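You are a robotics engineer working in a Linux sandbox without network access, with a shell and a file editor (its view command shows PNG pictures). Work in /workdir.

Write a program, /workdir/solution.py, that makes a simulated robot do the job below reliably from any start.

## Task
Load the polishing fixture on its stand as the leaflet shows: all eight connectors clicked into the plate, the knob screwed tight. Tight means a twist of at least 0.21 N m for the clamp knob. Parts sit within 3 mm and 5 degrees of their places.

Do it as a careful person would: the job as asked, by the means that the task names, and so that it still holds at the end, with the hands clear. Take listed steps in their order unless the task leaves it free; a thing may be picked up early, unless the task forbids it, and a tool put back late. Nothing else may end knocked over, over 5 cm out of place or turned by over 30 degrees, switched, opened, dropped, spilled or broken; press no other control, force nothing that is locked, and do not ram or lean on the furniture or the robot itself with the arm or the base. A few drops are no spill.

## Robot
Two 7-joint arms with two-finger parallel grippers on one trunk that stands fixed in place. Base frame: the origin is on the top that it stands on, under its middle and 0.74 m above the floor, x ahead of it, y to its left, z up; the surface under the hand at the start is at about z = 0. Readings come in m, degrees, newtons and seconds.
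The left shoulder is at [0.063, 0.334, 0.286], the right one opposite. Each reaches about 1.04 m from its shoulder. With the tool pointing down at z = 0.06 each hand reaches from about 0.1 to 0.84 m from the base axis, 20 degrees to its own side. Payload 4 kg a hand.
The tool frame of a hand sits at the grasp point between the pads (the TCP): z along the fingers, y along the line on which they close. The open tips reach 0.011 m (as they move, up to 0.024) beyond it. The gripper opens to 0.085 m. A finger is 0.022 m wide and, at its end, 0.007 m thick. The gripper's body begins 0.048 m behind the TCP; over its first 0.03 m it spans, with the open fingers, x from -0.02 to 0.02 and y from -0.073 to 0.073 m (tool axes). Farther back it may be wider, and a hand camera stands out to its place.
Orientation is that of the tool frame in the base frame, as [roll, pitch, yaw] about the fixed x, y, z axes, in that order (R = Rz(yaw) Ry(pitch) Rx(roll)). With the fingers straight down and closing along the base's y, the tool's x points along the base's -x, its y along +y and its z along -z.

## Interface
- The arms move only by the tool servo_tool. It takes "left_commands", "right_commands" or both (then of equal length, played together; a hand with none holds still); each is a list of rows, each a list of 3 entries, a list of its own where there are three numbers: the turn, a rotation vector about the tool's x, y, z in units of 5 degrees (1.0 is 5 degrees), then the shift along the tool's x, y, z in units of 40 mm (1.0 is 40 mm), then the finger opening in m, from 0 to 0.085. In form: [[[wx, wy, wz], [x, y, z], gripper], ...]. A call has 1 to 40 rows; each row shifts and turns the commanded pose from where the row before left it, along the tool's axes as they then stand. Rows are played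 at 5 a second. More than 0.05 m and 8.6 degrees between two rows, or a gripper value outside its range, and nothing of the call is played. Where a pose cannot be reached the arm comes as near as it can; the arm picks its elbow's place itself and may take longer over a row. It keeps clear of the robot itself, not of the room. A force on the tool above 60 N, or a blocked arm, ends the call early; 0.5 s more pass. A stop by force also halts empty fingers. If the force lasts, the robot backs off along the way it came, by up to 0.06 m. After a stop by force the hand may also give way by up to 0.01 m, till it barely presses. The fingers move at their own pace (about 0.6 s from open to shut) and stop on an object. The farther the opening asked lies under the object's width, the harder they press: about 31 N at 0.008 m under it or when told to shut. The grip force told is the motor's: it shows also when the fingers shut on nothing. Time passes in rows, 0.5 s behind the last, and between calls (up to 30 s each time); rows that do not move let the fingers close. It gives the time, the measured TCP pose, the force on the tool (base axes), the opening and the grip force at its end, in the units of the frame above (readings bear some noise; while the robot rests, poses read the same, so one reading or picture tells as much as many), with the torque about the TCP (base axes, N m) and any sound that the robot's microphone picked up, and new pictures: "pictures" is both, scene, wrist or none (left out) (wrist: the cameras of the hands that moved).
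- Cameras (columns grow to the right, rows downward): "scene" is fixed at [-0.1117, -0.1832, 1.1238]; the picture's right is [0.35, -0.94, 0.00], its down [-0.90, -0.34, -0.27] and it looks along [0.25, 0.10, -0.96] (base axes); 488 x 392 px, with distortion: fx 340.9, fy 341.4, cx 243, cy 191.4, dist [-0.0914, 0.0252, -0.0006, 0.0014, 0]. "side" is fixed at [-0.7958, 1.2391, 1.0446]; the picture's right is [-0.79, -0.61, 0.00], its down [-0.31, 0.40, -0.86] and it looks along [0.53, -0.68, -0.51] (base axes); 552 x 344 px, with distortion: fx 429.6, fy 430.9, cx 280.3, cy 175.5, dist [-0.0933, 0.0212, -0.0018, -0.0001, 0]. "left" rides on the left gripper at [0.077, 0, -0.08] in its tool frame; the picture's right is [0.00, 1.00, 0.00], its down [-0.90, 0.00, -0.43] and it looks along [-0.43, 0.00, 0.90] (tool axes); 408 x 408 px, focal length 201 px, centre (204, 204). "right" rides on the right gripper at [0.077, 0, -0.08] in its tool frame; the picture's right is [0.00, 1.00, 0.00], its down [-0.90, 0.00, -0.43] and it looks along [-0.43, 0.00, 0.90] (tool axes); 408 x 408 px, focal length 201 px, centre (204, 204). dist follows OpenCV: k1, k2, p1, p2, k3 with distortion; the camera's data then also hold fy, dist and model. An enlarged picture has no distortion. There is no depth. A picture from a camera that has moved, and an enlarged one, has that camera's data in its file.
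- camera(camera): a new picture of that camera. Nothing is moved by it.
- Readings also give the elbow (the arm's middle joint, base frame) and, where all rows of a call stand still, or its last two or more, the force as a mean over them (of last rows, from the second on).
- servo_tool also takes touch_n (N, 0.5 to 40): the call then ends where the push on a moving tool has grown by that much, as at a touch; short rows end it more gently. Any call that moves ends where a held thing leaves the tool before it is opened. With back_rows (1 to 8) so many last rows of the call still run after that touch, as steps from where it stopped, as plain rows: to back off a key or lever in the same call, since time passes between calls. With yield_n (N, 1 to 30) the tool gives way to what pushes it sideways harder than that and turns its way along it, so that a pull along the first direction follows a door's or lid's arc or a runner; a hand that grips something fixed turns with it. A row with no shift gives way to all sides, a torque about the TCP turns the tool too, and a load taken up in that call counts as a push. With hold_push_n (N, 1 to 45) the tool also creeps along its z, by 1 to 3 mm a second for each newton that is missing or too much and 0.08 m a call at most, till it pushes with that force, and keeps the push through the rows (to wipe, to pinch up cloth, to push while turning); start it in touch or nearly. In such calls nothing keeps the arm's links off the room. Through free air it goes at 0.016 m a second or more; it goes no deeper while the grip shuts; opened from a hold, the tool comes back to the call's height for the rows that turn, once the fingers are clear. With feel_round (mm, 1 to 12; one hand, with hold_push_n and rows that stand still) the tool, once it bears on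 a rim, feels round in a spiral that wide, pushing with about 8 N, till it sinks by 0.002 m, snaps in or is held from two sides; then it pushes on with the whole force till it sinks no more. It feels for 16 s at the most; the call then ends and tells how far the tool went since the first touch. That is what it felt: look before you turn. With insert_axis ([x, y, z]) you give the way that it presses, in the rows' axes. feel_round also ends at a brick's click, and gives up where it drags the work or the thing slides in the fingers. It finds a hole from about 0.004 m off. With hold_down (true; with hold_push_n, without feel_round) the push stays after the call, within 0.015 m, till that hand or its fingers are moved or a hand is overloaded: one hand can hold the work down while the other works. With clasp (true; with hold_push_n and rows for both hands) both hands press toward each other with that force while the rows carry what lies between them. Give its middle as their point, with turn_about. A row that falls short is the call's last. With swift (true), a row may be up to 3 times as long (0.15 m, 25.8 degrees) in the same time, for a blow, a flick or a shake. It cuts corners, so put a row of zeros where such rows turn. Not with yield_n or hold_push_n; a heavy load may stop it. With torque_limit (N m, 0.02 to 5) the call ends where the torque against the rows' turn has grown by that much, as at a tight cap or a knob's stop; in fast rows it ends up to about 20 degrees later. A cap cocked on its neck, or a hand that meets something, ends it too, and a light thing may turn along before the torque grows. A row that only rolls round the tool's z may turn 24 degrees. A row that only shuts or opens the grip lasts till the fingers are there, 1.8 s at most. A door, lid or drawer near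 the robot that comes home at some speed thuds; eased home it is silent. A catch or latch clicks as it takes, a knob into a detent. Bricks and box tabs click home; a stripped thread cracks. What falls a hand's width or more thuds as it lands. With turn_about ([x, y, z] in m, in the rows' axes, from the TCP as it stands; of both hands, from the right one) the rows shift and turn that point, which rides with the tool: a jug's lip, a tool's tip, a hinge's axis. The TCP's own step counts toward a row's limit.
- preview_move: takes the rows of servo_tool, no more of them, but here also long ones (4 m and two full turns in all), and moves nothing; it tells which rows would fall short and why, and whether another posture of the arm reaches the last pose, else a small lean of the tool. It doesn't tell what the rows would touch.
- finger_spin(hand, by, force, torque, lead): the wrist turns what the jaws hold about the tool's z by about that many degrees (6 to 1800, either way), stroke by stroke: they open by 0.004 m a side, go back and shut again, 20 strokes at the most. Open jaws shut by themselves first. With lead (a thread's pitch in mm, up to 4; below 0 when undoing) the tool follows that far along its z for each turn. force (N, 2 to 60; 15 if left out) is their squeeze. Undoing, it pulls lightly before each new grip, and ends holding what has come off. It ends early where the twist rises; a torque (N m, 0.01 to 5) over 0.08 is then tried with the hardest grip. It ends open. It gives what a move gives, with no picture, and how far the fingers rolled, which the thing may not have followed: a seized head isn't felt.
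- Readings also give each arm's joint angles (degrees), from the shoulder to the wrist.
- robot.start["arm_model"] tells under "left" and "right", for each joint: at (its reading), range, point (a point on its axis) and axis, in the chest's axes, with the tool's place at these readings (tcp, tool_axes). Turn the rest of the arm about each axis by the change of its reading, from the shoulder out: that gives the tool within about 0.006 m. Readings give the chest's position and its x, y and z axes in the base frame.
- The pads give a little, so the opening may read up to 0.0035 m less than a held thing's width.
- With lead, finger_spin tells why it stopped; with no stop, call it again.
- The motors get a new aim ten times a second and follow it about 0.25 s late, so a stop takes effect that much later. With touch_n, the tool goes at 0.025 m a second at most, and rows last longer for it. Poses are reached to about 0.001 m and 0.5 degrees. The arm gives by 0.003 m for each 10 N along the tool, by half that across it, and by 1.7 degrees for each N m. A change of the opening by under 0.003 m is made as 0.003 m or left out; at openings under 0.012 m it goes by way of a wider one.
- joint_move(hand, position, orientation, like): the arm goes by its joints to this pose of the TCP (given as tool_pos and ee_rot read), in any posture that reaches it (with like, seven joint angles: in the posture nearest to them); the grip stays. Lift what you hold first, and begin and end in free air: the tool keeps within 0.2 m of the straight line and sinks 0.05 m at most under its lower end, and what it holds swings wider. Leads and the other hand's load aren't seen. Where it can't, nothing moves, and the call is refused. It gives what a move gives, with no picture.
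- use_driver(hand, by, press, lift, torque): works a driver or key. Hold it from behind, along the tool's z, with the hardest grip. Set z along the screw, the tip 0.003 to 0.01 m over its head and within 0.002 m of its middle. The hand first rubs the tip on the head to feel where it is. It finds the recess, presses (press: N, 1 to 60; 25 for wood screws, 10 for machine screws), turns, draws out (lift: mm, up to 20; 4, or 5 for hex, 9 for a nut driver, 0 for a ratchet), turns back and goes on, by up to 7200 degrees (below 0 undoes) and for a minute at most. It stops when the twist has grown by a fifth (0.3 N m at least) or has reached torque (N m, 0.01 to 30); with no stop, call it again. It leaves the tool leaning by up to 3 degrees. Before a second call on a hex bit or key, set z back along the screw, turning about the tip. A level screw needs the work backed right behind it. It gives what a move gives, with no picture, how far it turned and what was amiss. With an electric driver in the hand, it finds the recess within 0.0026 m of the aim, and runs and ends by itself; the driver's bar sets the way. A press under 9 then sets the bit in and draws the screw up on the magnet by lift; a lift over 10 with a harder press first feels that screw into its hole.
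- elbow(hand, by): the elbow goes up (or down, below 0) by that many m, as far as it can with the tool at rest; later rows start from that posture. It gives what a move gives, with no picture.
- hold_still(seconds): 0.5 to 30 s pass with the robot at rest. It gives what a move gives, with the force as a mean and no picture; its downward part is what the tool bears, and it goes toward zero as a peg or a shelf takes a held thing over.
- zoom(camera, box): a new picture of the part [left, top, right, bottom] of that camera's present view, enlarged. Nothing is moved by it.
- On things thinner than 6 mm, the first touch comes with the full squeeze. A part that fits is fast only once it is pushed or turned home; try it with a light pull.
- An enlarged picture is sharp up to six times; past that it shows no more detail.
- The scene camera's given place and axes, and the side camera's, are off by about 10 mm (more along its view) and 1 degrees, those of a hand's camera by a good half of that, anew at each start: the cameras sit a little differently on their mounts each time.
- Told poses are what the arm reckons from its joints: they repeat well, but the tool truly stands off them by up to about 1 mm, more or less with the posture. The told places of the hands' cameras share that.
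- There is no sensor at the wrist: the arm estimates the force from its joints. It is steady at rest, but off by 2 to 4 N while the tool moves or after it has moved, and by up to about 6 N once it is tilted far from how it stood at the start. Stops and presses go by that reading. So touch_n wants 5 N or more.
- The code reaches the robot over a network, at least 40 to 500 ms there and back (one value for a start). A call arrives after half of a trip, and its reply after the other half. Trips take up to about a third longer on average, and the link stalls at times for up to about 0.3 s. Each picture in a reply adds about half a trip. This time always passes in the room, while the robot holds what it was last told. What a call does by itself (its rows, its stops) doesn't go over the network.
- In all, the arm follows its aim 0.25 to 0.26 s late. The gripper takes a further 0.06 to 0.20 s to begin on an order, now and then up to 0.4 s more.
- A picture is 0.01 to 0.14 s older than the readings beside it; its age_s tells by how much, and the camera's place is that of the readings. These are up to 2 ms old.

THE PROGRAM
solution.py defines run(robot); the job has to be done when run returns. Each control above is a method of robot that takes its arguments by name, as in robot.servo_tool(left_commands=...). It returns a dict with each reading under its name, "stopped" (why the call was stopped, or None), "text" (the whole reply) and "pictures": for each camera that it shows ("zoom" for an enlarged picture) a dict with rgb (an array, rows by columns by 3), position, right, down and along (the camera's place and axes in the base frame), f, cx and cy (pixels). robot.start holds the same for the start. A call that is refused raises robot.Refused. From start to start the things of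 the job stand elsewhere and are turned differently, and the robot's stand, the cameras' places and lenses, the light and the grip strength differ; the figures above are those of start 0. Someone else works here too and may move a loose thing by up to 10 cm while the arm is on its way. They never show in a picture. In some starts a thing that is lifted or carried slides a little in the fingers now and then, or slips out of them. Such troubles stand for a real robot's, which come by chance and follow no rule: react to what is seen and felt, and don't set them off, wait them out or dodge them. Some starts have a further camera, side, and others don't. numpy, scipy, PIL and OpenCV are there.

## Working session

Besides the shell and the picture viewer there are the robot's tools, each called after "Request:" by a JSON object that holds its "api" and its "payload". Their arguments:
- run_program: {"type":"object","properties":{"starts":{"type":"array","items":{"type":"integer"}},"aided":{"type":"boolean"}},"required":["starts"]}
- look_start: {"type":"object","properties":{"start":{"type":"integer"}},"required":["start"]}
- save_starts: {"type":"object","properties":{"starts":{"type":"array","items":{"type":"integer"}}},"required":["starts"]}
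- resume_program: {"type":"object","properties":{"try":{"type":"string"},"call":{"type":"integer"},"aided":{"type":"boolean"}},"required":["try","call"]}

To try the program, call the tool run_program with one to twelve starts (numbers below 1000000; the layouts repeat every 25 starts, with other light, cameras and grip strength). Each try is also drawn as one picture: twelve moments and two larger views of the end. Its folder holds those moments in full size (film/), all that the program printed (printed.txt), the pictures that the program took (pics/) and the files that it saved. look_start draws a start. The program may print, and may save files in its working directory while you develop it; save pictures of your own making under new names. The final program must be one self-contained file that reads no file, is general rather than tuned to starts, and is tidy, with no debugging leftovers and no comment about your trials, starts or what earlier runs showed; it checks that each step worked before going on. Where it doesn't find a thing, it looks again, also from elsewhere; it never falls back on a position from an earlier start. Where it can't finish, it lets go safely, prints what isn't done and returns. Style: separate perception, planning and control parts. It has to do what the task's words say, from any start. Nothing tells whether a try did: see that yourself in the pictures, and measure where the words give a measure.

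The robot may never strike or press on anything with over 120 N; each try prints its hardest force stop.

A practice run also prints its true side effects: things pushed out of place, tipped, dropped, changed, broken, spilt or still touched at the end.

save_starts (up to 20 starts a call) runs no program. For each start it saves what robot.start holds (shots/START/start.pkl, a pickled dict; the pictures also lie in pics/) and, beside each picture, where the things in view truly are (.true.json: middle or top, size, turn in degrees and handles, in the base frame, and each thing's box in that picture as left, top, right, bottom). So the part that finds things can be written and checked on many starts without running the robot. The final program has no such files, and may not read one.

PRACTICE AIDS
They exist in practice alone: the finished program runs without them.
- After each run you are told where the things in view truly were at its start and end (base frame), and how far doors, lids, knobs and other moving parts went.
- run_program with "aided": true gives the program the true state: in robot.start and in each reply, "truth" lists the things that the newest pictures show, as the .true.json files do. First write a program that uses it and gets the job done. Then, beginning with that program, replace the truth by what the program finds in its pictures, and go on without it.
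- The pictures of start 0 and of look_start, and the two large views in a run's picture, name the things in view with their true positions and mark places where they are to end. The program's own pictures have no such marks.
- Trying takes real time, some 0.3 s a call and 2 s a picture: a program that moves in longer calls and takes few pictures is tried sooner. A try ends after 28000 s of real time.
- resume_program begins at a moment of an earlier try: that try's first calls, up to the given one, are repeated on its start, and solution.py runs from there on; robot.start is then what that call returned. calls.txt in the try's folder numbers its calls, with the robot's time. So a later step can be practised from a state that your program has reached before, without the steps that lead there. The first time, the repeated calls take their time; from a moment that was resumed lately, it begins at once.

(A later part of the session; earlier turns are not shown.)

```bash
cd /workdir; wc -l runs/044_start28/debug.txt; cut -c1-200 runs/044_start28/debug.txt | head -150
```

```text
1054 runs/044_start28/debug.txt
[2 t0] mount 0.97 [-5.76 -0.85  8.15]
[4 t0]   fit#4 stand [254.92   0.19  -0.72] d[-0.08  0.19 -0.72] y89.9 s0.76/0.61
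[5 t0]   fit#5 connector holder [ 325.16 -188.75   -0.38] d[ 0.16 -3.75 -0.38] y91.9 s0.84/0.92
[6 t0]   fit#6 small ring weight [ 484.7  -259.92   -0.27] d[-0.3   5.08 -0.27] y0.0 s0.69/1.00
[7 t0]   fit#7 clamp knob [339.57 157.96  -0.  ] d[-0.43  0.46 -0.  ] y0.0 s0.93/1.00
[9 t0] mount 0.94 [ 8.13 -0.27 -0.32]
[11 t0]   fit#11 large ring weight [ 282.01 -431.05   -0.45] d[-0.49  1.45 -0.45] y0.0 s0.88/1.00
[12 t0] drift 0.89
[14 t0]   fit#14 connector holder [ 165.72 -113.07   -0.45] d[ 0.72 -0.57 -0.45] y94.3 s0.95/1.00
[15 t0]   fit#15 polishing plate [213.   187.35   0.31] d[-2.   -0.15  0.31] y156.0 s0.99/1.01
[16 t0]   fit#16 boot guide [264.66 450.44   0.15] d[2.16 2.94 0.15] y20.7 s0.67/1.00
[17 t0] WORLD [('stand', [0.255, 0.0], 90), ('connector holder', [0.325, -0.189], 92), ('small ring weight', [0.485, -0.26], 0), ('clamp knob', [0.34, 0.158], 0), ('large ring weight', [0.282, -0.431]
[17 t0] PICK polishing plate right (165, (0, 0)) c0 [213.   187.35   0.31]
[18 t27]   joint l  [273.4 632.8 446.8] F[ 1.3 -2.2 -0.5] g85.1 dq4 q[-50. -10.   3.  95.   1.  70.  -1.]   
[19 t32]   joint r  [212.7 187.2 210.4] F[0.9 0.1 0.3] g85.1 dq2 q[ 62.  38. -22.  74.  14.  71.  57.]   
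[21 t32]   fit#19 polishing plate [213.01 186.79   0.71] d[ 0.02 -0.56  0.71] y155.9 s0.97/1.05
[23 t34]   servo r  [212.8 187.3 128.2] F[ 1.4 -0.1  0.8] g36.4   
[24 t34]   fit#20 polishing plate [212.75 187.28   0.67] d[-0.26  0.49  0.67] y155.9 s0.93/1.04
[25 t38]   servo r {'touch_n': 9} [212.7 187.1  66.1] F[-0.4 -0.1 -0.9] g36.4   
[26 t40]   servo r  [212.7 187.   66.2] F[-0.1  0.5 -0.4] g12.0   
[27 t42]   servo r  [212.7 187.  210.1] F[-1.1 -1.  -5.7] g12.0   
[27 t42] PLACE polishing plate right (165, (0, 0)) c0 [254.92   0.19  29.28] 
[28 t45]   joint r  [255.1  -0.4 210.8] F[ 1.3  0.1 -4.2] g12.0 dq3 q[ 57.  16.  -3. 106.   1.  58.  14.]   
[29 t45]   held#21 polishing plate d[-0.11  0.04  0.  ] r[-0.02  0.   -0.04] s0.88/0.83 at [255.34  -0.56 145.27]
[29 t45]   fit#21 stand [255.05  -1.2   -0.13] d[ 0.14 -1.39 -0.13] y90.1 s1.00/0.20
[31 t47]   servo r  [254.5  -1.3 118.8] F[-0.6  0.2 -4.8] g12.0   
[32 t47]   held#22 polishing plate d[ 0.01 -0.03 -0.  ] r[-0.01  0.   -0.  ] s0.92/0.83 at [254.58  -1.52  53.27]
[32 t47]   fit#22 stand [254.67  -0.72  -0.22] d[-0.39  0.48 -0.22] y90.1 s1.00/0.18
[33 t48]   servo r  [254.3  -0.2 112.6] F[-0.6  1.3 -4.5] g12.0   
[34 t50]   servo r {'touch_n': 9} [254.4  -0.2  96.3] F[ 1.3  0.7 -2.2] g12.0 TOUCH  
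[35 t52]   servo r  [254.4  -0.1  96.3] F[2.1 0.6 1.8] g36.4   
[36 t53]   servo r  [254.5  -0.5 210.3] F[-0.2  1.  -0.8] g36.4   
[37 t53]   fit#23 polishing plate [254.66  -0.68  30.78] d[-0.01  0.04  0.78] y90.1 s0.96/1.05
[37 t53] PICK connector right (0, (0, 0)) c1 [ 323.09 -125.78    7.62]
[38 t58]   joint r  [ 323.4 -125.4  185.8] F[ 0.4  0.1 -0.4] g36.4 dq0 q[ 21.  14. -20. 117.   6.  51.  48.]   
[40 t58]   fit#25 connector holder [ 325.53 -189.1    -0.11] d[ 0.37 -0.34 -0.11] y92.1 s0.93/1.00
[42 t60]   servo r  [ 323.  -126.4   95.7] F[ 1.   0.2 -2.2] g17.6   
[43 t60]   fit#26 connector holder [ 325.34 -189.11   -0.23] d[-0.19 -0.01 -0.23] y92.1 s0.74/0.86
[44 t63]   servo r {'touch_n': 9} [ 322.9 -126.2   48.5] F[2.2 0.8 0.5] g17.6   
[45 t64]   servo r  [ 322.9 -126.3   48.5] F[1.9 0.8 0.7] g8.1   
[46 t66]   servo r  [ 322.6 -126.   186. ] F[ 1.1  0.8 -0.4] g8.1   
[46 t66] PLACE connector right (0, (0, 0)) c4 [273.07 -45.01  33.78] 
[47 t68]   joint r  [273.3 -44.5 185.5] F[1.7 0.3 0. ] g8.1 dq1 q[ 36.  17. -21. 113.   8.  52.  29.]   
[48 t68]   held#27 connector d[-0.1  -0.03  0.  ] r[-0.    0.   -0.01] s0.63/0.52 at [273.27 -44.6  144.77]
[48 t68]   fit#27 polishing plate [254.84  -0.43  30.32] d[0.18 0.24 0.32] y90.0 s0.99/1.09
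[50 t71]   servo r  [272.7 -45.5  97.8] F[ 0.2 -0.3 -0.5] g8.1   
[51 t71]   held#28 connector d[ 0.11 -0.09 -0.  ] r[-0.03 -0.   -0.  ] s0.63/0.54 at [272.58 -45.49  57.07]
[51 t71]   fit#28 polishing plate [254.62  -0.11  30.54] d[-0.23  0.33  0.54] y90.0 s0.90/1.04
[52 t72]   servo r  [272.8 -44.2  91.6] F[-0.5  0.9  0.1] g8.1   
[53 t74]   servo r {'touch_n': 8} [273.2 -44.7  79.7] F[ 0.5 -0.4 -0.5] g8.1 TOUCH  
[54 t75]   servo r  [272.7 -44.8  79.3] F[ 4.1 -1.1  8.2] g8.1   
[55 t76]   servo r  [272.7 -44.9  78.4] F[ 3.5 -0.3 12.8] g8.1   
[56 t77]   servo r  [272.5 -44.9  77.9] F[ 4.6  0.  15.4] g8.1   
[57 t78]   servo r  [272.5 -44.8  77.7] F[ 4.1 -0.6 17.6] g8.1   
[58 t79]   servo r  [272.5 -44.8  73.4] F[ 5.1 -1.4 14.3] g8.1  ['heard: snap'] 
[59 t80]   servo r  [273.1 -44.7  74.1] F[ 0.8 -0.1 -1.6] g8.1   
[60 t81]   servo r  [273.3 -44.7  74.9] F[-0.1  0.7  0. ] g16.8   
[61 t83]   servo r  [273.3 -45.2 187.9] F[-0.1 -0.4  0. ] g16.8   
[62 t83] PICK connector right (0, (0, 0)) c1 [ 324.59 -168.12    7.77]
[63 t87]   joint r  [ 324.  -168.2  185.5] F[0.5 0.2 0.5] g16.8 dq1 q[ -6.  14. -44. 120.  13.  50.  47.]   
[65 t87]   fit#31 connector holder [ 325.41 -189.72   -0.23] d[ 0.07 -0.62 -0.23] y92.2 s0.91/0.99
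[67 t89]   servo r  [ 324.9 -168.9   95.9] F[-0.5  2.3 -1.2] g16.8   
[68 t89]   fit#32 connector holder [ 325.3  -189.27   -0.  ] d[-0.11  0.45 -0.  ] y92.2 s0.87/0.89
[69 t92]   servo r {'touch_n': 9} [ 324.5 -168.3   48.3] F[-0.9  2.   1. ] g16.8   
[70 t94]   servo r  [ 324.6 -168.3   48.4] F[-1.2  2.   0.9] g8.1   
[71 t96]   servo r  [ 324.1 -167.8  186.5] F[ 1.5  0.1 -0.7] g8.1   
[72 t97]   servo r  [307.3 -76.9 185.9] F[-0.1 -0.5  0.5] g8.1   
[72 t97] DROP [307.3  -76.95 145.5 ]
[73 t98]   servo r  [307.3 -77.  186. ] F[-0.1 -0.7  0.7] g19.9  ['heard: thud'] 
[74 t100]   servo r  [307.3 -77.  186. ] F[ 0.  -0.6  0.8] g0.0   
[74 t100] TRUTH [([0.357, -0.075, 0.005], -9.0, 90)] [([0.326, -0.189], -88.0), ([0.166, -0.113], -86.0)]
[75 t101]   servo r  [307.3 -77.  185.9] F[ 0.2 -0.5  0.8] g16.8   
[75 t101] PRINT Setback: the connector slipped out.
[76 t103]   joint r  [307.3 -22.9 194.9] F[ 1.1  0.7 -0.2] g16.8 dq1 q[ 20.  25. -44. 105.  21.  58.  18.]   
[80 t107]   joint r  [475.5 -25.2 294.8] F[ 1.  -0.6  0.2] g16.8 dq1 q[36. 29. -1. 70.  0. 81. -6.]   
[83 t107]   silh#38,35 mid[356.68 -75.52   6.62] lean90 dir-9 s0.87/1.00
[83 t107] PICK connector right (100, 22) c2 [328.31 -71.79   4.49]
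[84 t122]   joint r  [355.8 -76.  172.5] F[1.  1.4 0.2] g16.8 dq2 q[ 33.  18. -18. 115.  21.  44. -73.]   
[88 t124]   servo r  [357.2 -75.5  81. ] F[ 0.3 -1.2  1.2] g16.8   
[90 t127]   servo r {'touch_n': 9} [358.1 -75.2  31.4] F[ 1.8  1.  -0.3] g16.8   
[91 t128]   servo r {'touch_n': 9} [358.2 -76.   25.6] F[ 0.9 -1.2  1.7] g16.8   
[92 t129]   servo r  [357.9 -76.   26.7] F[ 0.9  0.1 -0.6] g16.8   
[93 t130]   servo r  [358.  -76.1  26.7] F[ 0.8  0.3 -0.5] g8.1   
[94 t133]   servo r  [358.5 -75.5 172.8] F[ 0.8  0.5 -0.3] g8.1   
[94 t133] PLACE connector right (100, 22) c0 [221.31 148.21   4.  ] STAGE
[95 t135]   joint r  [249.5 148.4 171.7] F[ 1.8  0.7 -1.3] g8.1 dq0 q[ 62.  35. -20.  88.  24.  59. -90.]   
[96 t135]   held#42 connector d[0. 0. 0.] r[-0.  0.  0.] s0.00/0.00 at [220.54 148.51 149.64]
[98 t137]   servo r  [249.6 148.3  39.9] F[ 1.5 -0.7 -0.7] g8.1   
[99 t137]   held#43 connector d[0. 0. 0.] r[ 0. -0.  0.] s0.00/0.00 at [220.64 148.41  17.84]
[100 t138]   servo r  [250.3 148.3  33. ] F[-0.4  0.3 -1. ] g8.1   
[101 t140]   servo r {'touch_n': 9} [250.1 149.   26.4] F[ 1.4 -0.7  0.4] g8.1 TOUCH  
[102 t141]   servo r  [250.1 148.1  26.5] F[1.5 0.6 0.4] g16.8   
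[103 t143]   servo r  [250.2 147.6 167. ] F[1.4 0.6 1.8] g16.8   
[104 t143]   fit#44 connector [221.95 148.9    4.  ] d[0.64 0.69 0.  ] y-90.2 s0.73/1.00
[104 t143] PICK connector right (62, 3) c0 [221.95 148.9    4.  ]
[105 t148]   joint r  [246.1 148.6 172.8] F[-1.6  0.6 -2. ] g16.8 dq0 q[ 55.  45.  -0.  71. -23.  81. -49.]   
[109 t150]   servo r  [244.5 148.5  82.1] F[-1.1  1.2 -1.2] g16.8   
[111 t153]   servo r {'touch_n': 9} [244.1 148.6  32.4] F[-0.4  2.2  0.1] g16.8   
[112 t155]   servo r {'touch_n': 9} [244.6 149.   26.6] F[-0.2  2.6  2.3] g16.8   
[113 t156]   servo r  [244.8 148.9  28.6] F[-0.8  1.4 -1.6] g16.8   
[114 t157]   servo r  [244.8 148.9  28.6] F[-1.1  1.4 -1.5] g8.1   
[115 t159]   servo r  [244.7 149.1 173.1] F[-1.7  0.6 -2.2] g8.1   
[115 t159] PLACE connector right (62, 3) c1 [ 81.95 188.9    0.  ] STAGE
[116 t166]   joint r  [233.8 237.9 348.4] F[-1.2  1.7  1.1] g8.1 dq0 q[ 62.  32.  -6.  59. -13.  79. -47.]   
[117 t171]   joint r  [   4.3  -86.4 1050.2] F[-2.2  2.7  0.1] g8.1 dq5 q[ 84. -12. -21.  18.  13.  76. -39.]   
[118 t178]   joint r  [-328.6 -396.9  855.4] F[-1.9  0.5 -1.5] g8.1 dq5 q[ 131.   12.  -71.   13.   -5.  101. -108.]   
[119 t181]   joint r  [-497.6   30.6  437. ] F[-0.5  1.6 -0.9] g8.1 dq1 q[ 137.   35.  -18.   41.    6.   80. -114.]   
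[120 t184]   joint r  [-119.9  275.4  163.6] F[1.7 0.5 1.6] g8.1 dq1 q[ 144.   57.   39.   68.   15.   61. -120.]   
[121 t186]   joint r  [ 54.3 188.6 168.8] F[ 1.  -0.1  3.1] g8.1 dq1 q[ 140.   63.   44.   75.   20.   75. -117.]   
[122 t186]   held#48 connector d[0. 0. 0.] r[ 0.  0. -0.] s0.00/0.00 at [ 78.86 188.61 144.61]
[124 t188]   servo r  [ 57.3 189.2  38.3] F[ 1.7 -2.5  2. ] g8.1   
[125 t188]   held#49 connector d[0. 0. 0.] r[-0. -0. -0.] s0.00/0.00 at [ 81.9  189.21  14.15]
[126 t190]   servo r  [ 57.2 188.8  31.4] F[ 1.6 -2.5  0.8] g8.1   
[127 t191]   servo r {'touch_n': 9} [ 57.6 189.4  24.7] F[ 2.3 -0.6  2.4] g8.1 TOUCH  
[128 t192]   servo r  [ 57.6 189.4  24.6] F[ 1.1 -0.2  1.1] g16.8   
[129 t195]   servo r  [ 57.2 189.3 169.6] F[ 2.2 -0.5  2. ] g16.8   
[130 t195]   fit#50 connector [ 81.19 189.72  -0.  ] d[-0.76  0.82 -0.  ] y179.8 s0.82/1.00
[130 t195] PICK connector right (90, (0, 0)) c4 [ 326.09 -210.26    8.  ]
[131 t201]   joint r  [-251.3   75.2  305.1] F[1.7 2.1 0.2] g16.8 dq0 q[ 143.   31.   17.   67.    2.   86. -102.]   
[132 t204]   joint r  [-314.8 -242.8  579.1] F[-0.4  1.6 -1. ] g16.8 dq2 q[147.  -2.  -8.  64. -14.  95. -83.]   
[133 t206]   joint r  [ -72.3 -619.4  640.9] F[-1.6  2.  -2.1] g16.8 dq2 q[146. -36. -34.  60. -33. 106. -62.]   
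[134 t209]   joint r  [-212.3 -303.   665.1] F[-2.2  1.7 -3.4] g16.8 dq3 q[131. -31. -10.  76. -22.  86. -72.]   
[135 t211]   joint r  [-22.8 -14.7 601.1] F[-1.4  2.6 -1.3] g16.8 dq3 q[111. -27.  15.  91. -16.  68. -79.]   
[136 t216]   joint r  [ 326.3 -209.8  185.8] F[ 0.8  0.5 -0.4] g16.8 dq2 q[ 62.   8.  43. 125.  -8.  49. -11.]   
[138 t216]   fit#52 connector holder [ 324.98 -189.55   -0.38] d[-0.32 -0.28 -0.38] y92.2 s0.96/1.00
[140 t219]   servo r  [ 325.4 -211.2   95.1] F[0.4 1.5 0.3] g16.8   
[141 t219]   fit#53 connector holder [ 324.68 -189.24   -0.59] d[-0.3   0.31 -0.59] y92.2 s0.94/1.00
[142 t222]   servo r {'touch_n': 9} [ 325.4 -209.9   48.2] F[2.4 0.8 0. ] g16.8   
[143 t223]   servo r  [ 325.5 -209.8   48. ] F[ 2.   0.8 -0.3] g8.7   
[144 t226]   servo r  [ 325.5 -210.6  186.6] F[ 0.  -0.7 -1.6] g8.7   
[144 t226] PLACE connector right (90, (0, 0)) c4 [298.96  18.27  33.54] 
[145 t227]   joint r  [332.9 -73.7 191. ] F[ 0.6 -0.7  0.1] g0.0 dq12 q[ 67.  18.  28. 111.  -8.  54. -34.] the held thing left the tool ['heard: thud', 'stopped (right hand): the held thing left the 
[145 t227] PRINT Setback: the right arm didn't arrive: stopped (right hand): the held thing left the tool; the commanded pose is now the measured one.
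[146 t229]   servo r  [333.1 -75.  192.3] F[ 1.1  2.4 -2.3] g16.8   
[146 t229] PRINT Setback: the connector slipped out.
[147 t231]   joint r  [381.4 -46.9 194.8] F[-1.3  1.9  0.1] g16.8 dq0 q[ 41.  23.  -0. 100.   0.  57. -12.]   
[151 t234]   joint r  [435.2 -88.7 229.1] F[-0.3  1.6  0.3] g16.8 dq1 q[ 30.  23.  -0.  92.  -3.  66. -23.]   
[152 t236]   joint r  [ 527.1 -269.9  318. ] F[-0.5  1.4 -0.2] g16.8 dq1 q[ -1.  28.   1.  70. -13.  90. -58.]   
[155 t236]   silh#59,56 mid[ 385.41 -118.85    5.48] lean90 dir-92 s0.89/1.00
[155 t236] DRAG right (315, 0, 38, -4) c5 [386.   -90.68   4.5 ] by [-11.65  43.47   0.  ]
[156 t256]   joint r  [ 380.4 -127.5  171.3] F[ 0.   0.  -0.1] g16.8 dq0 q[  65.   23.   44.  112.  -20.   53. -148.]   
[160 t259]   servo r  [ 380.8 -129.4   80.7] F[0.8 1.1 0.2] g0.0   
[162 t261]   servo r {'touch_n': 9} [ 380.8 -129.5   43.7] F[ 0.3  0.1 -0.5] g0.0   
[163 t264]   servo r {'touch_n': 6} [ 381.  -129.3   31.3] F[-1.2  0.9  1.6] g0.0 TOUCH  
[164 t265]   servo r  [ 380.9 -129.4   31. ] F[-1.2  0.3  7.6] g0.0   
[165 t268]   servo r {'touch_n': 18} [370.2 -86.1  32.4] F[ 0.6 -1.6  8.9] g0.0   
[166 t270]   servo r  [368.1 -85.6 172. ] F[-0.3  1.   0. ] g0.0   
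[166 t270] TRUTH [([0.081, 0.19, 0.028], 180.0, 0), ([0.375, -0.08, 0.005], 87.0, 90)] [([0.326, -0.189], -88.0), ([0.166, -0.113], -86.0)]
[167 t272]   joint r  [347.4 -93.3 195.5] F[ 0.7  0.7 -0.4] g0.0 dq3 q[  72.   19.   42.  111.  -15.   56. -142.]   
[171 t276]   joint r  [450.5 -38.9 273.9] F[ 0.5 -0.1  0.4] g0.0 dq1 q[  49.   30.    1.   76.   19.   81. -112.]   
```

```bash
cd /workdir; grep -n "PRINT\|PLACE\|DROP\|TRUTH" runs/044_start28/debug.txt | cut -c1-220 | sed -n 1,120p
```

```text
22:[27 t42] PLACE polishing plate right (165, (0, 0)) c0 [254.92   0.19  29.28] 
42:[46 t66] PLACE connector right (0, (0, 0)) c4 [273.07 -45.01  33.78] 
68:[72 t97] DROP [307.3  -76.95 145.5 ]
71:[74 t100] TRUTH [([0.357, -0.075, 0.005], -9.0, 90)] [([0.326, -0.189], -88.0), ([0.166, -0.113], -86.0)]
73:[75 t101] PRINT Setback: the connector slipped out.
85:[94 t133] PLACE connector right (100, 22) c0 [221.31 148.21   4.  ] STAGE
103:[115 t159] PLACE connector right (62, 3) c1 [ 81.95 188.9    0.  ] STAGE
131:[144 t226] PLACE connector right (90, (0, 0)) c4 [298.96  18.27  33.54] 
133:[145 t227] PRINT Setback: the right arm didn't arrive: stopped (right hand): the held thing left the tool; the commanded pose is now the measured one.
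135:[146 t229] PRINT Setback: the connector slipped out.
148:[166 t270] TRUTH [([0.081, 0.19, 0.028], 180.0, 0), ([0.375, -0.08, 0.005], 87.0, 90)] [([0.326, -0.189], -88.0), ([0.166, -0.113], -86.0)]
160:[185 t308] TRUTH [([0.081, 0.19, 0.028], 180.0, 0), ([0.359, -0.054, 0.005], 87.0, 90)] [([0.326, -0.189], -88.0), ([0.166, -0.113], -86.0)]
172:[204 t335] PLACE connector right (62, 3) c2 [119.82  53.36   0.  ] STAGE
204:[237 t404] PLACE connector right (90, (0, 0)) c3 [298.96  18.27  33.54] 
228:[261 t435] DROP [ 322.35 -162.08  145.09]
231:[263 t438] TRUTH [([0.081, 0.19, 0.028], 180.0, 0), ([0.326, -0.19, 0.021], 92.0, 93)] [([0.326, -0.189], -88.0), ([0.166, -0.113], -86.0)]
233:[264 t439] PRINT Setback: the connector slipped out.
246:[284 t463] PLACE connector right (52, 3) c1 [ 384.83 -403.      0.  ] STAGE
265:[304 t492] PLACE connector right (90, (0, 0)) c3 [299.1  -18.52  33.83] 
267:[305 t496] PRINT Setback: the right arm didn't arrive: stopped (right hand): the held thing left the tool; the commanded pose is now the measured one.
269:[306 t497] PRINT Setback: the connector slipped out.
281:[325 t520] PLACE connector right (52, 3) c1 [ 398.48 -411.66    0.  ] STAGE
283:[326 t523] PRINT Setback: the right arm didn't arrive: stopped (right hand): the held thing left the tool; the commanded pose is now the measured one.
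286:[328 t525] PRINT Setback: the connector slipped out.
298:[345 t545] PLACE connector right (90, (-15, 6)) c1 [299.1  -18.52  33.83] 
309:[354 t565] PRINT Setback: the connector doesn't find its socket.
310:[354 t565] PLACE connector right (90, (-15, 6)) c1 [298.35 -18.7   33.98] 
325:[366 t586] PRINT Setback: the connector doesn't find its socket.
326:[366 t586] PLACE connector right (90, (-15, 6)) c3 [299.35 -19.    33.7 ] 
342:[379 t608] PRINT Setback: the connector doesn't find its socket.
343:[379 t608] PLACE connector right (90, (-15, 6)) c3 [299.48 -19.06  33.83] 
350:[383 t611] PRINT Setback: the connector has slid in the fingers.
351:[383 t611] PLACE connector right (90, (-15, 6)) c0 [ 240.14 -140.35    0.  ] STAGE
369:[402 t634] PLACE connector right (90, (0, 0)) c4 [298.09 -19.55  33.73] 
380:[411 t661] PRINT Setback: the connector doesn't find its socket.
381:[411 t661] PLACE connector right (90, (0, 0)) c5 [298.47 -19.34  33.49] 
389:[416 t665] PRINT Setback: the connector has slid in the fingers.
390:[416 t665] PLACE connector right (90, (0, 0)) c11 [298.08 -20.29  33.88] 
406:[429 t686] PRINT Setback: the connector doesn't find its socket.
407:[429 t686] PLACE connector right (90, (0, 0)) c9 [298.59 -19.87  33.77] 
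414:[433 t689] PRINT Setback: the connector has slid in the fingers.
415:[433 t689] PLACE connector right (90, (0, 0)) c6 [298.56 -20.12  33.75] 
431:[446 t727] PRINT Setback: the connector doesn't find its socket.
432:[446 t727] PLACE connector right (90, (0, 0)) c4 [298.97 -20.05  33.66] 
447:[458 t748] PRINT Setback: the connector doesn't find its socket.
448:[458 t748] PLACE connector right (90, (0, 0)) c8 [299.02 -17.8   33.59] 
464:[471 t777] PRINT Setback: the connector doesn't find its socket.
465:[471 t777] PLACE connector right (90, (0, 0)) c9 [298.61 -18.34  33.62] 
480:[483 t798] PRINT Setback: the connector doesn't find its socket.
481:[483 t798] PLACE connector right (90, (0, 0)) c1 [ 239.1 -139.4    0. ] STAGE
487:[488 t804] PRINT Setback: the connector has slid in the fingers.
488:[488 t804] PLACE connector right (90, (0, 0)) c7 [299.77 -17.52  33.56] 
504:[501 t828] PRINT Setback: the connector doesn't find its socket.
505:[501 t828] PRINT EXP too many setbacks in a row
506:[501 t828] TRUTH [([0.081, 0.19, 0.028], 180.0, 0), ([0.297, -0.022, 0.173], 0.0, 3)] [([0.166, -0.113], -86.0), ([0.326, -0.189], -88.0)]
519:[514 t864] PLACE connector right (0, (0, 0)) c3 [273.8   43.55  33.5 ] 
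530:[523 t890] PRINT Setback: the connector doesn't find its socket.
531:[523 t890] PLACE connector right (0, (0, 0)) c2 [273.13  43.83  33.68] 
551:[539 t924] PRINT Setback: the connector doesn't find its socket.
552:[539 t924] PLACE connector right (0, (0, 0)) c0 [273.9   44.29  33.58] 
568:[552 t952] PRINT Setback: the connector doesn't find its socket.
569:[552 t952] PLACE connector right (0, (0, 0)) c0 [170.72 143.93   0.  ] STAGE
582:[565 t966] PRINT Setback: the connector isn't seen in its place.
592:[580 t979] PRINT Setback: the connector isn't seen in its place.
602:[595 t999] PRINT Setback: the connector isn't seen in its place.
612:[610 t1020] PRINT Setback: the connector isn't seen in its place.
622:[625 t1039] PRINT Setback: the connector isn't seen in its place.
629:[636 t1054] PRINT Setback: the connector isn't seen in its place.
639:[651 t1074] PRINT Setback: the connector isn't seen in its place.
646:[662 t1087] PRINT Setback: the connector isn't seen in its place.
659:[680 t1112] PLACE connector right (0, (0, 0)) c4 [272.36  43.49  33.67] 
670:[689 t1140] PRINT Setback: the connector doesn't find its socket.
671:[689 t1140] PLACE connector right (0, (0, 0)) c3 [272.6   44.43  33.6 ] 
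690:[704 t1171] PRINT Setback: the connector doesn't find its socket.
691:[704 t1171] PLACE connector right (0, (0, 0)) c7 [274.33  44.09  33.67] 
707:[717 t1201] PRINT Setback: the connector doesn't find its socket.
708:[717 t1201] PLACE connector right (0, (0, 0)) c0 [272.66  44.85  33.79] 
716:[722 t1207] PRINT Setback: the connector has slid in the fingers.
717:[722 t1207] PLACE connector right (0, (0, 0)) c4 [273.31  43.47  33.94] 
733:[735 t1236] PRINT Setback: the connector doesn't find its socket.
734:[735 t1236] PLACE connector right (0, (0, 0)) c0 [ 57.61 106.08   0.  ] STAGE
744:[745 t1248] PRINT Setback: the connector isn't seen in its place.
756:[762 t1268] PLACE connector right (0, (0, 0)) c3 [273.34  44.01  33.63] 
767:[771 t1286] PRINT Setback: the connector doesn't find its socket.
768:[771 t1286] PLACE connector right (0, (0, 0)) c4 [273.5   44.74  33.75] 
788:[787 t1318] PRINT Setback: the connector doesn't find its socket.
789:[787 t1318] PLACE connector right (0, (0, 0)) c3 [274.06  43.85  33.72] 
798:[793 t1330] PRINT Setback: the connector has slid in the fingers.
799:[793 t1330] PLACE connector right (0, (0, 0)) c7 [273.98  45.38  33.78] 
815:[806 t1361] PRINT Setback: the connector doesn't find its socket.
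816:[806 t1361] PRINT EXP too many setbacks in a row
817:[806 t1361] TRUTH [([0.081, 0.19, 0.028], 180.0, 0), ([0.277, 0.046, 0.172], 180.0, 1)] [([0.166, -0.113], -86.0), ([0.326, -0.189], -88.0)]
830:[819 t1393] PLACE connector right (90, (0, 0)) c4 [210.75 -17.17  33.56] 
855:[844 t1420] PLACE connector right (90, (0, 0)) c4 [210.99  19.14  33.8 ] 
878:[867 t1451] DROP [195.79 -42.07 144.95]
881:[869 t1454] TRUTH [([0.06, 0.022, 0.005], 65.0, 90), ([0.081, 0.19, 0.028], 180.0, 0), ([0.258, 0.165, 0.028], 180.0, 0)] [([0.166, -0.113], -86.0), ([0.326, -0.189], -88.0)]
883:[870 t1455] PRINT Setback: the connector slipped out.
895:[889 t1490] TRUTH [([0.052, 0.026, 0.004], -5.0, 90), ([0.081, 0.19, 0.028], 180.0, 0), ([0.258, 0.165, 0.028], 180.0, 0)] [([0.166, -0.113], -86.0), ([0.326, -0.189], -88.0)]
928:[929 t1567] PLACE connector right (0, (15, -6)) c0 [236.78  44.64  33.79] 
941:[941 t1581] PRINT Setback: no grasp brings the connector on.
948:[953 t1599] PRINT Setback: no grasp brings the connector on.
952:[961 t1612] PRINT Setback: no grasp brings the connector on.
959:[973 t1630] PRINT Setback: no grasp brings the connector on.
963:[981 t1643] PRINT Setback: no grasp brings the connector on.
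970:[993 t1662] PRINT Setback: no grasp brings the connector on.
974:[1001 t1678] PRINT Setback: no grasp brings the connector on.
981:[1013 t1695] PRINT Setback: no grasp brings the connector on.
985:[1021 t1707] PRINT Setback: no grasp brings the connector on.
989:[1029 t1719] PRINT Setback: no grasp brings the connector on.
993:[1037 t1730] PRINT Setback: no grasp brings the connector on.
997:[1045 t1742] PRINT Setback: no grasp brings the connector on.
1004:[1057 t1758] PRINT Setback: no grasp brings the connector on.
1008:[1065 t1771] PRINT Setback: no grasp brings the connector on.
1015:[1077 t1787] PRINT Setback: no grasp brings the connector on.
1022:[1089 t1806] PRINT Setback: no grasp brings the connector on.
1026:[1097 t1820] PRINT Setback: no grasp brings the connector on.
1030:[1105 t1835] PRINT Setback: no grasp brings the connector on.
1034:[1113 t1849] PRINT Setback: no grasp brings the connector on.
1041:[1125 t1864] PRINT Setback: no grasp brings the connector on.
1048:[1137 t1883] PRINT Setback: no grasp brings the connector on.
```

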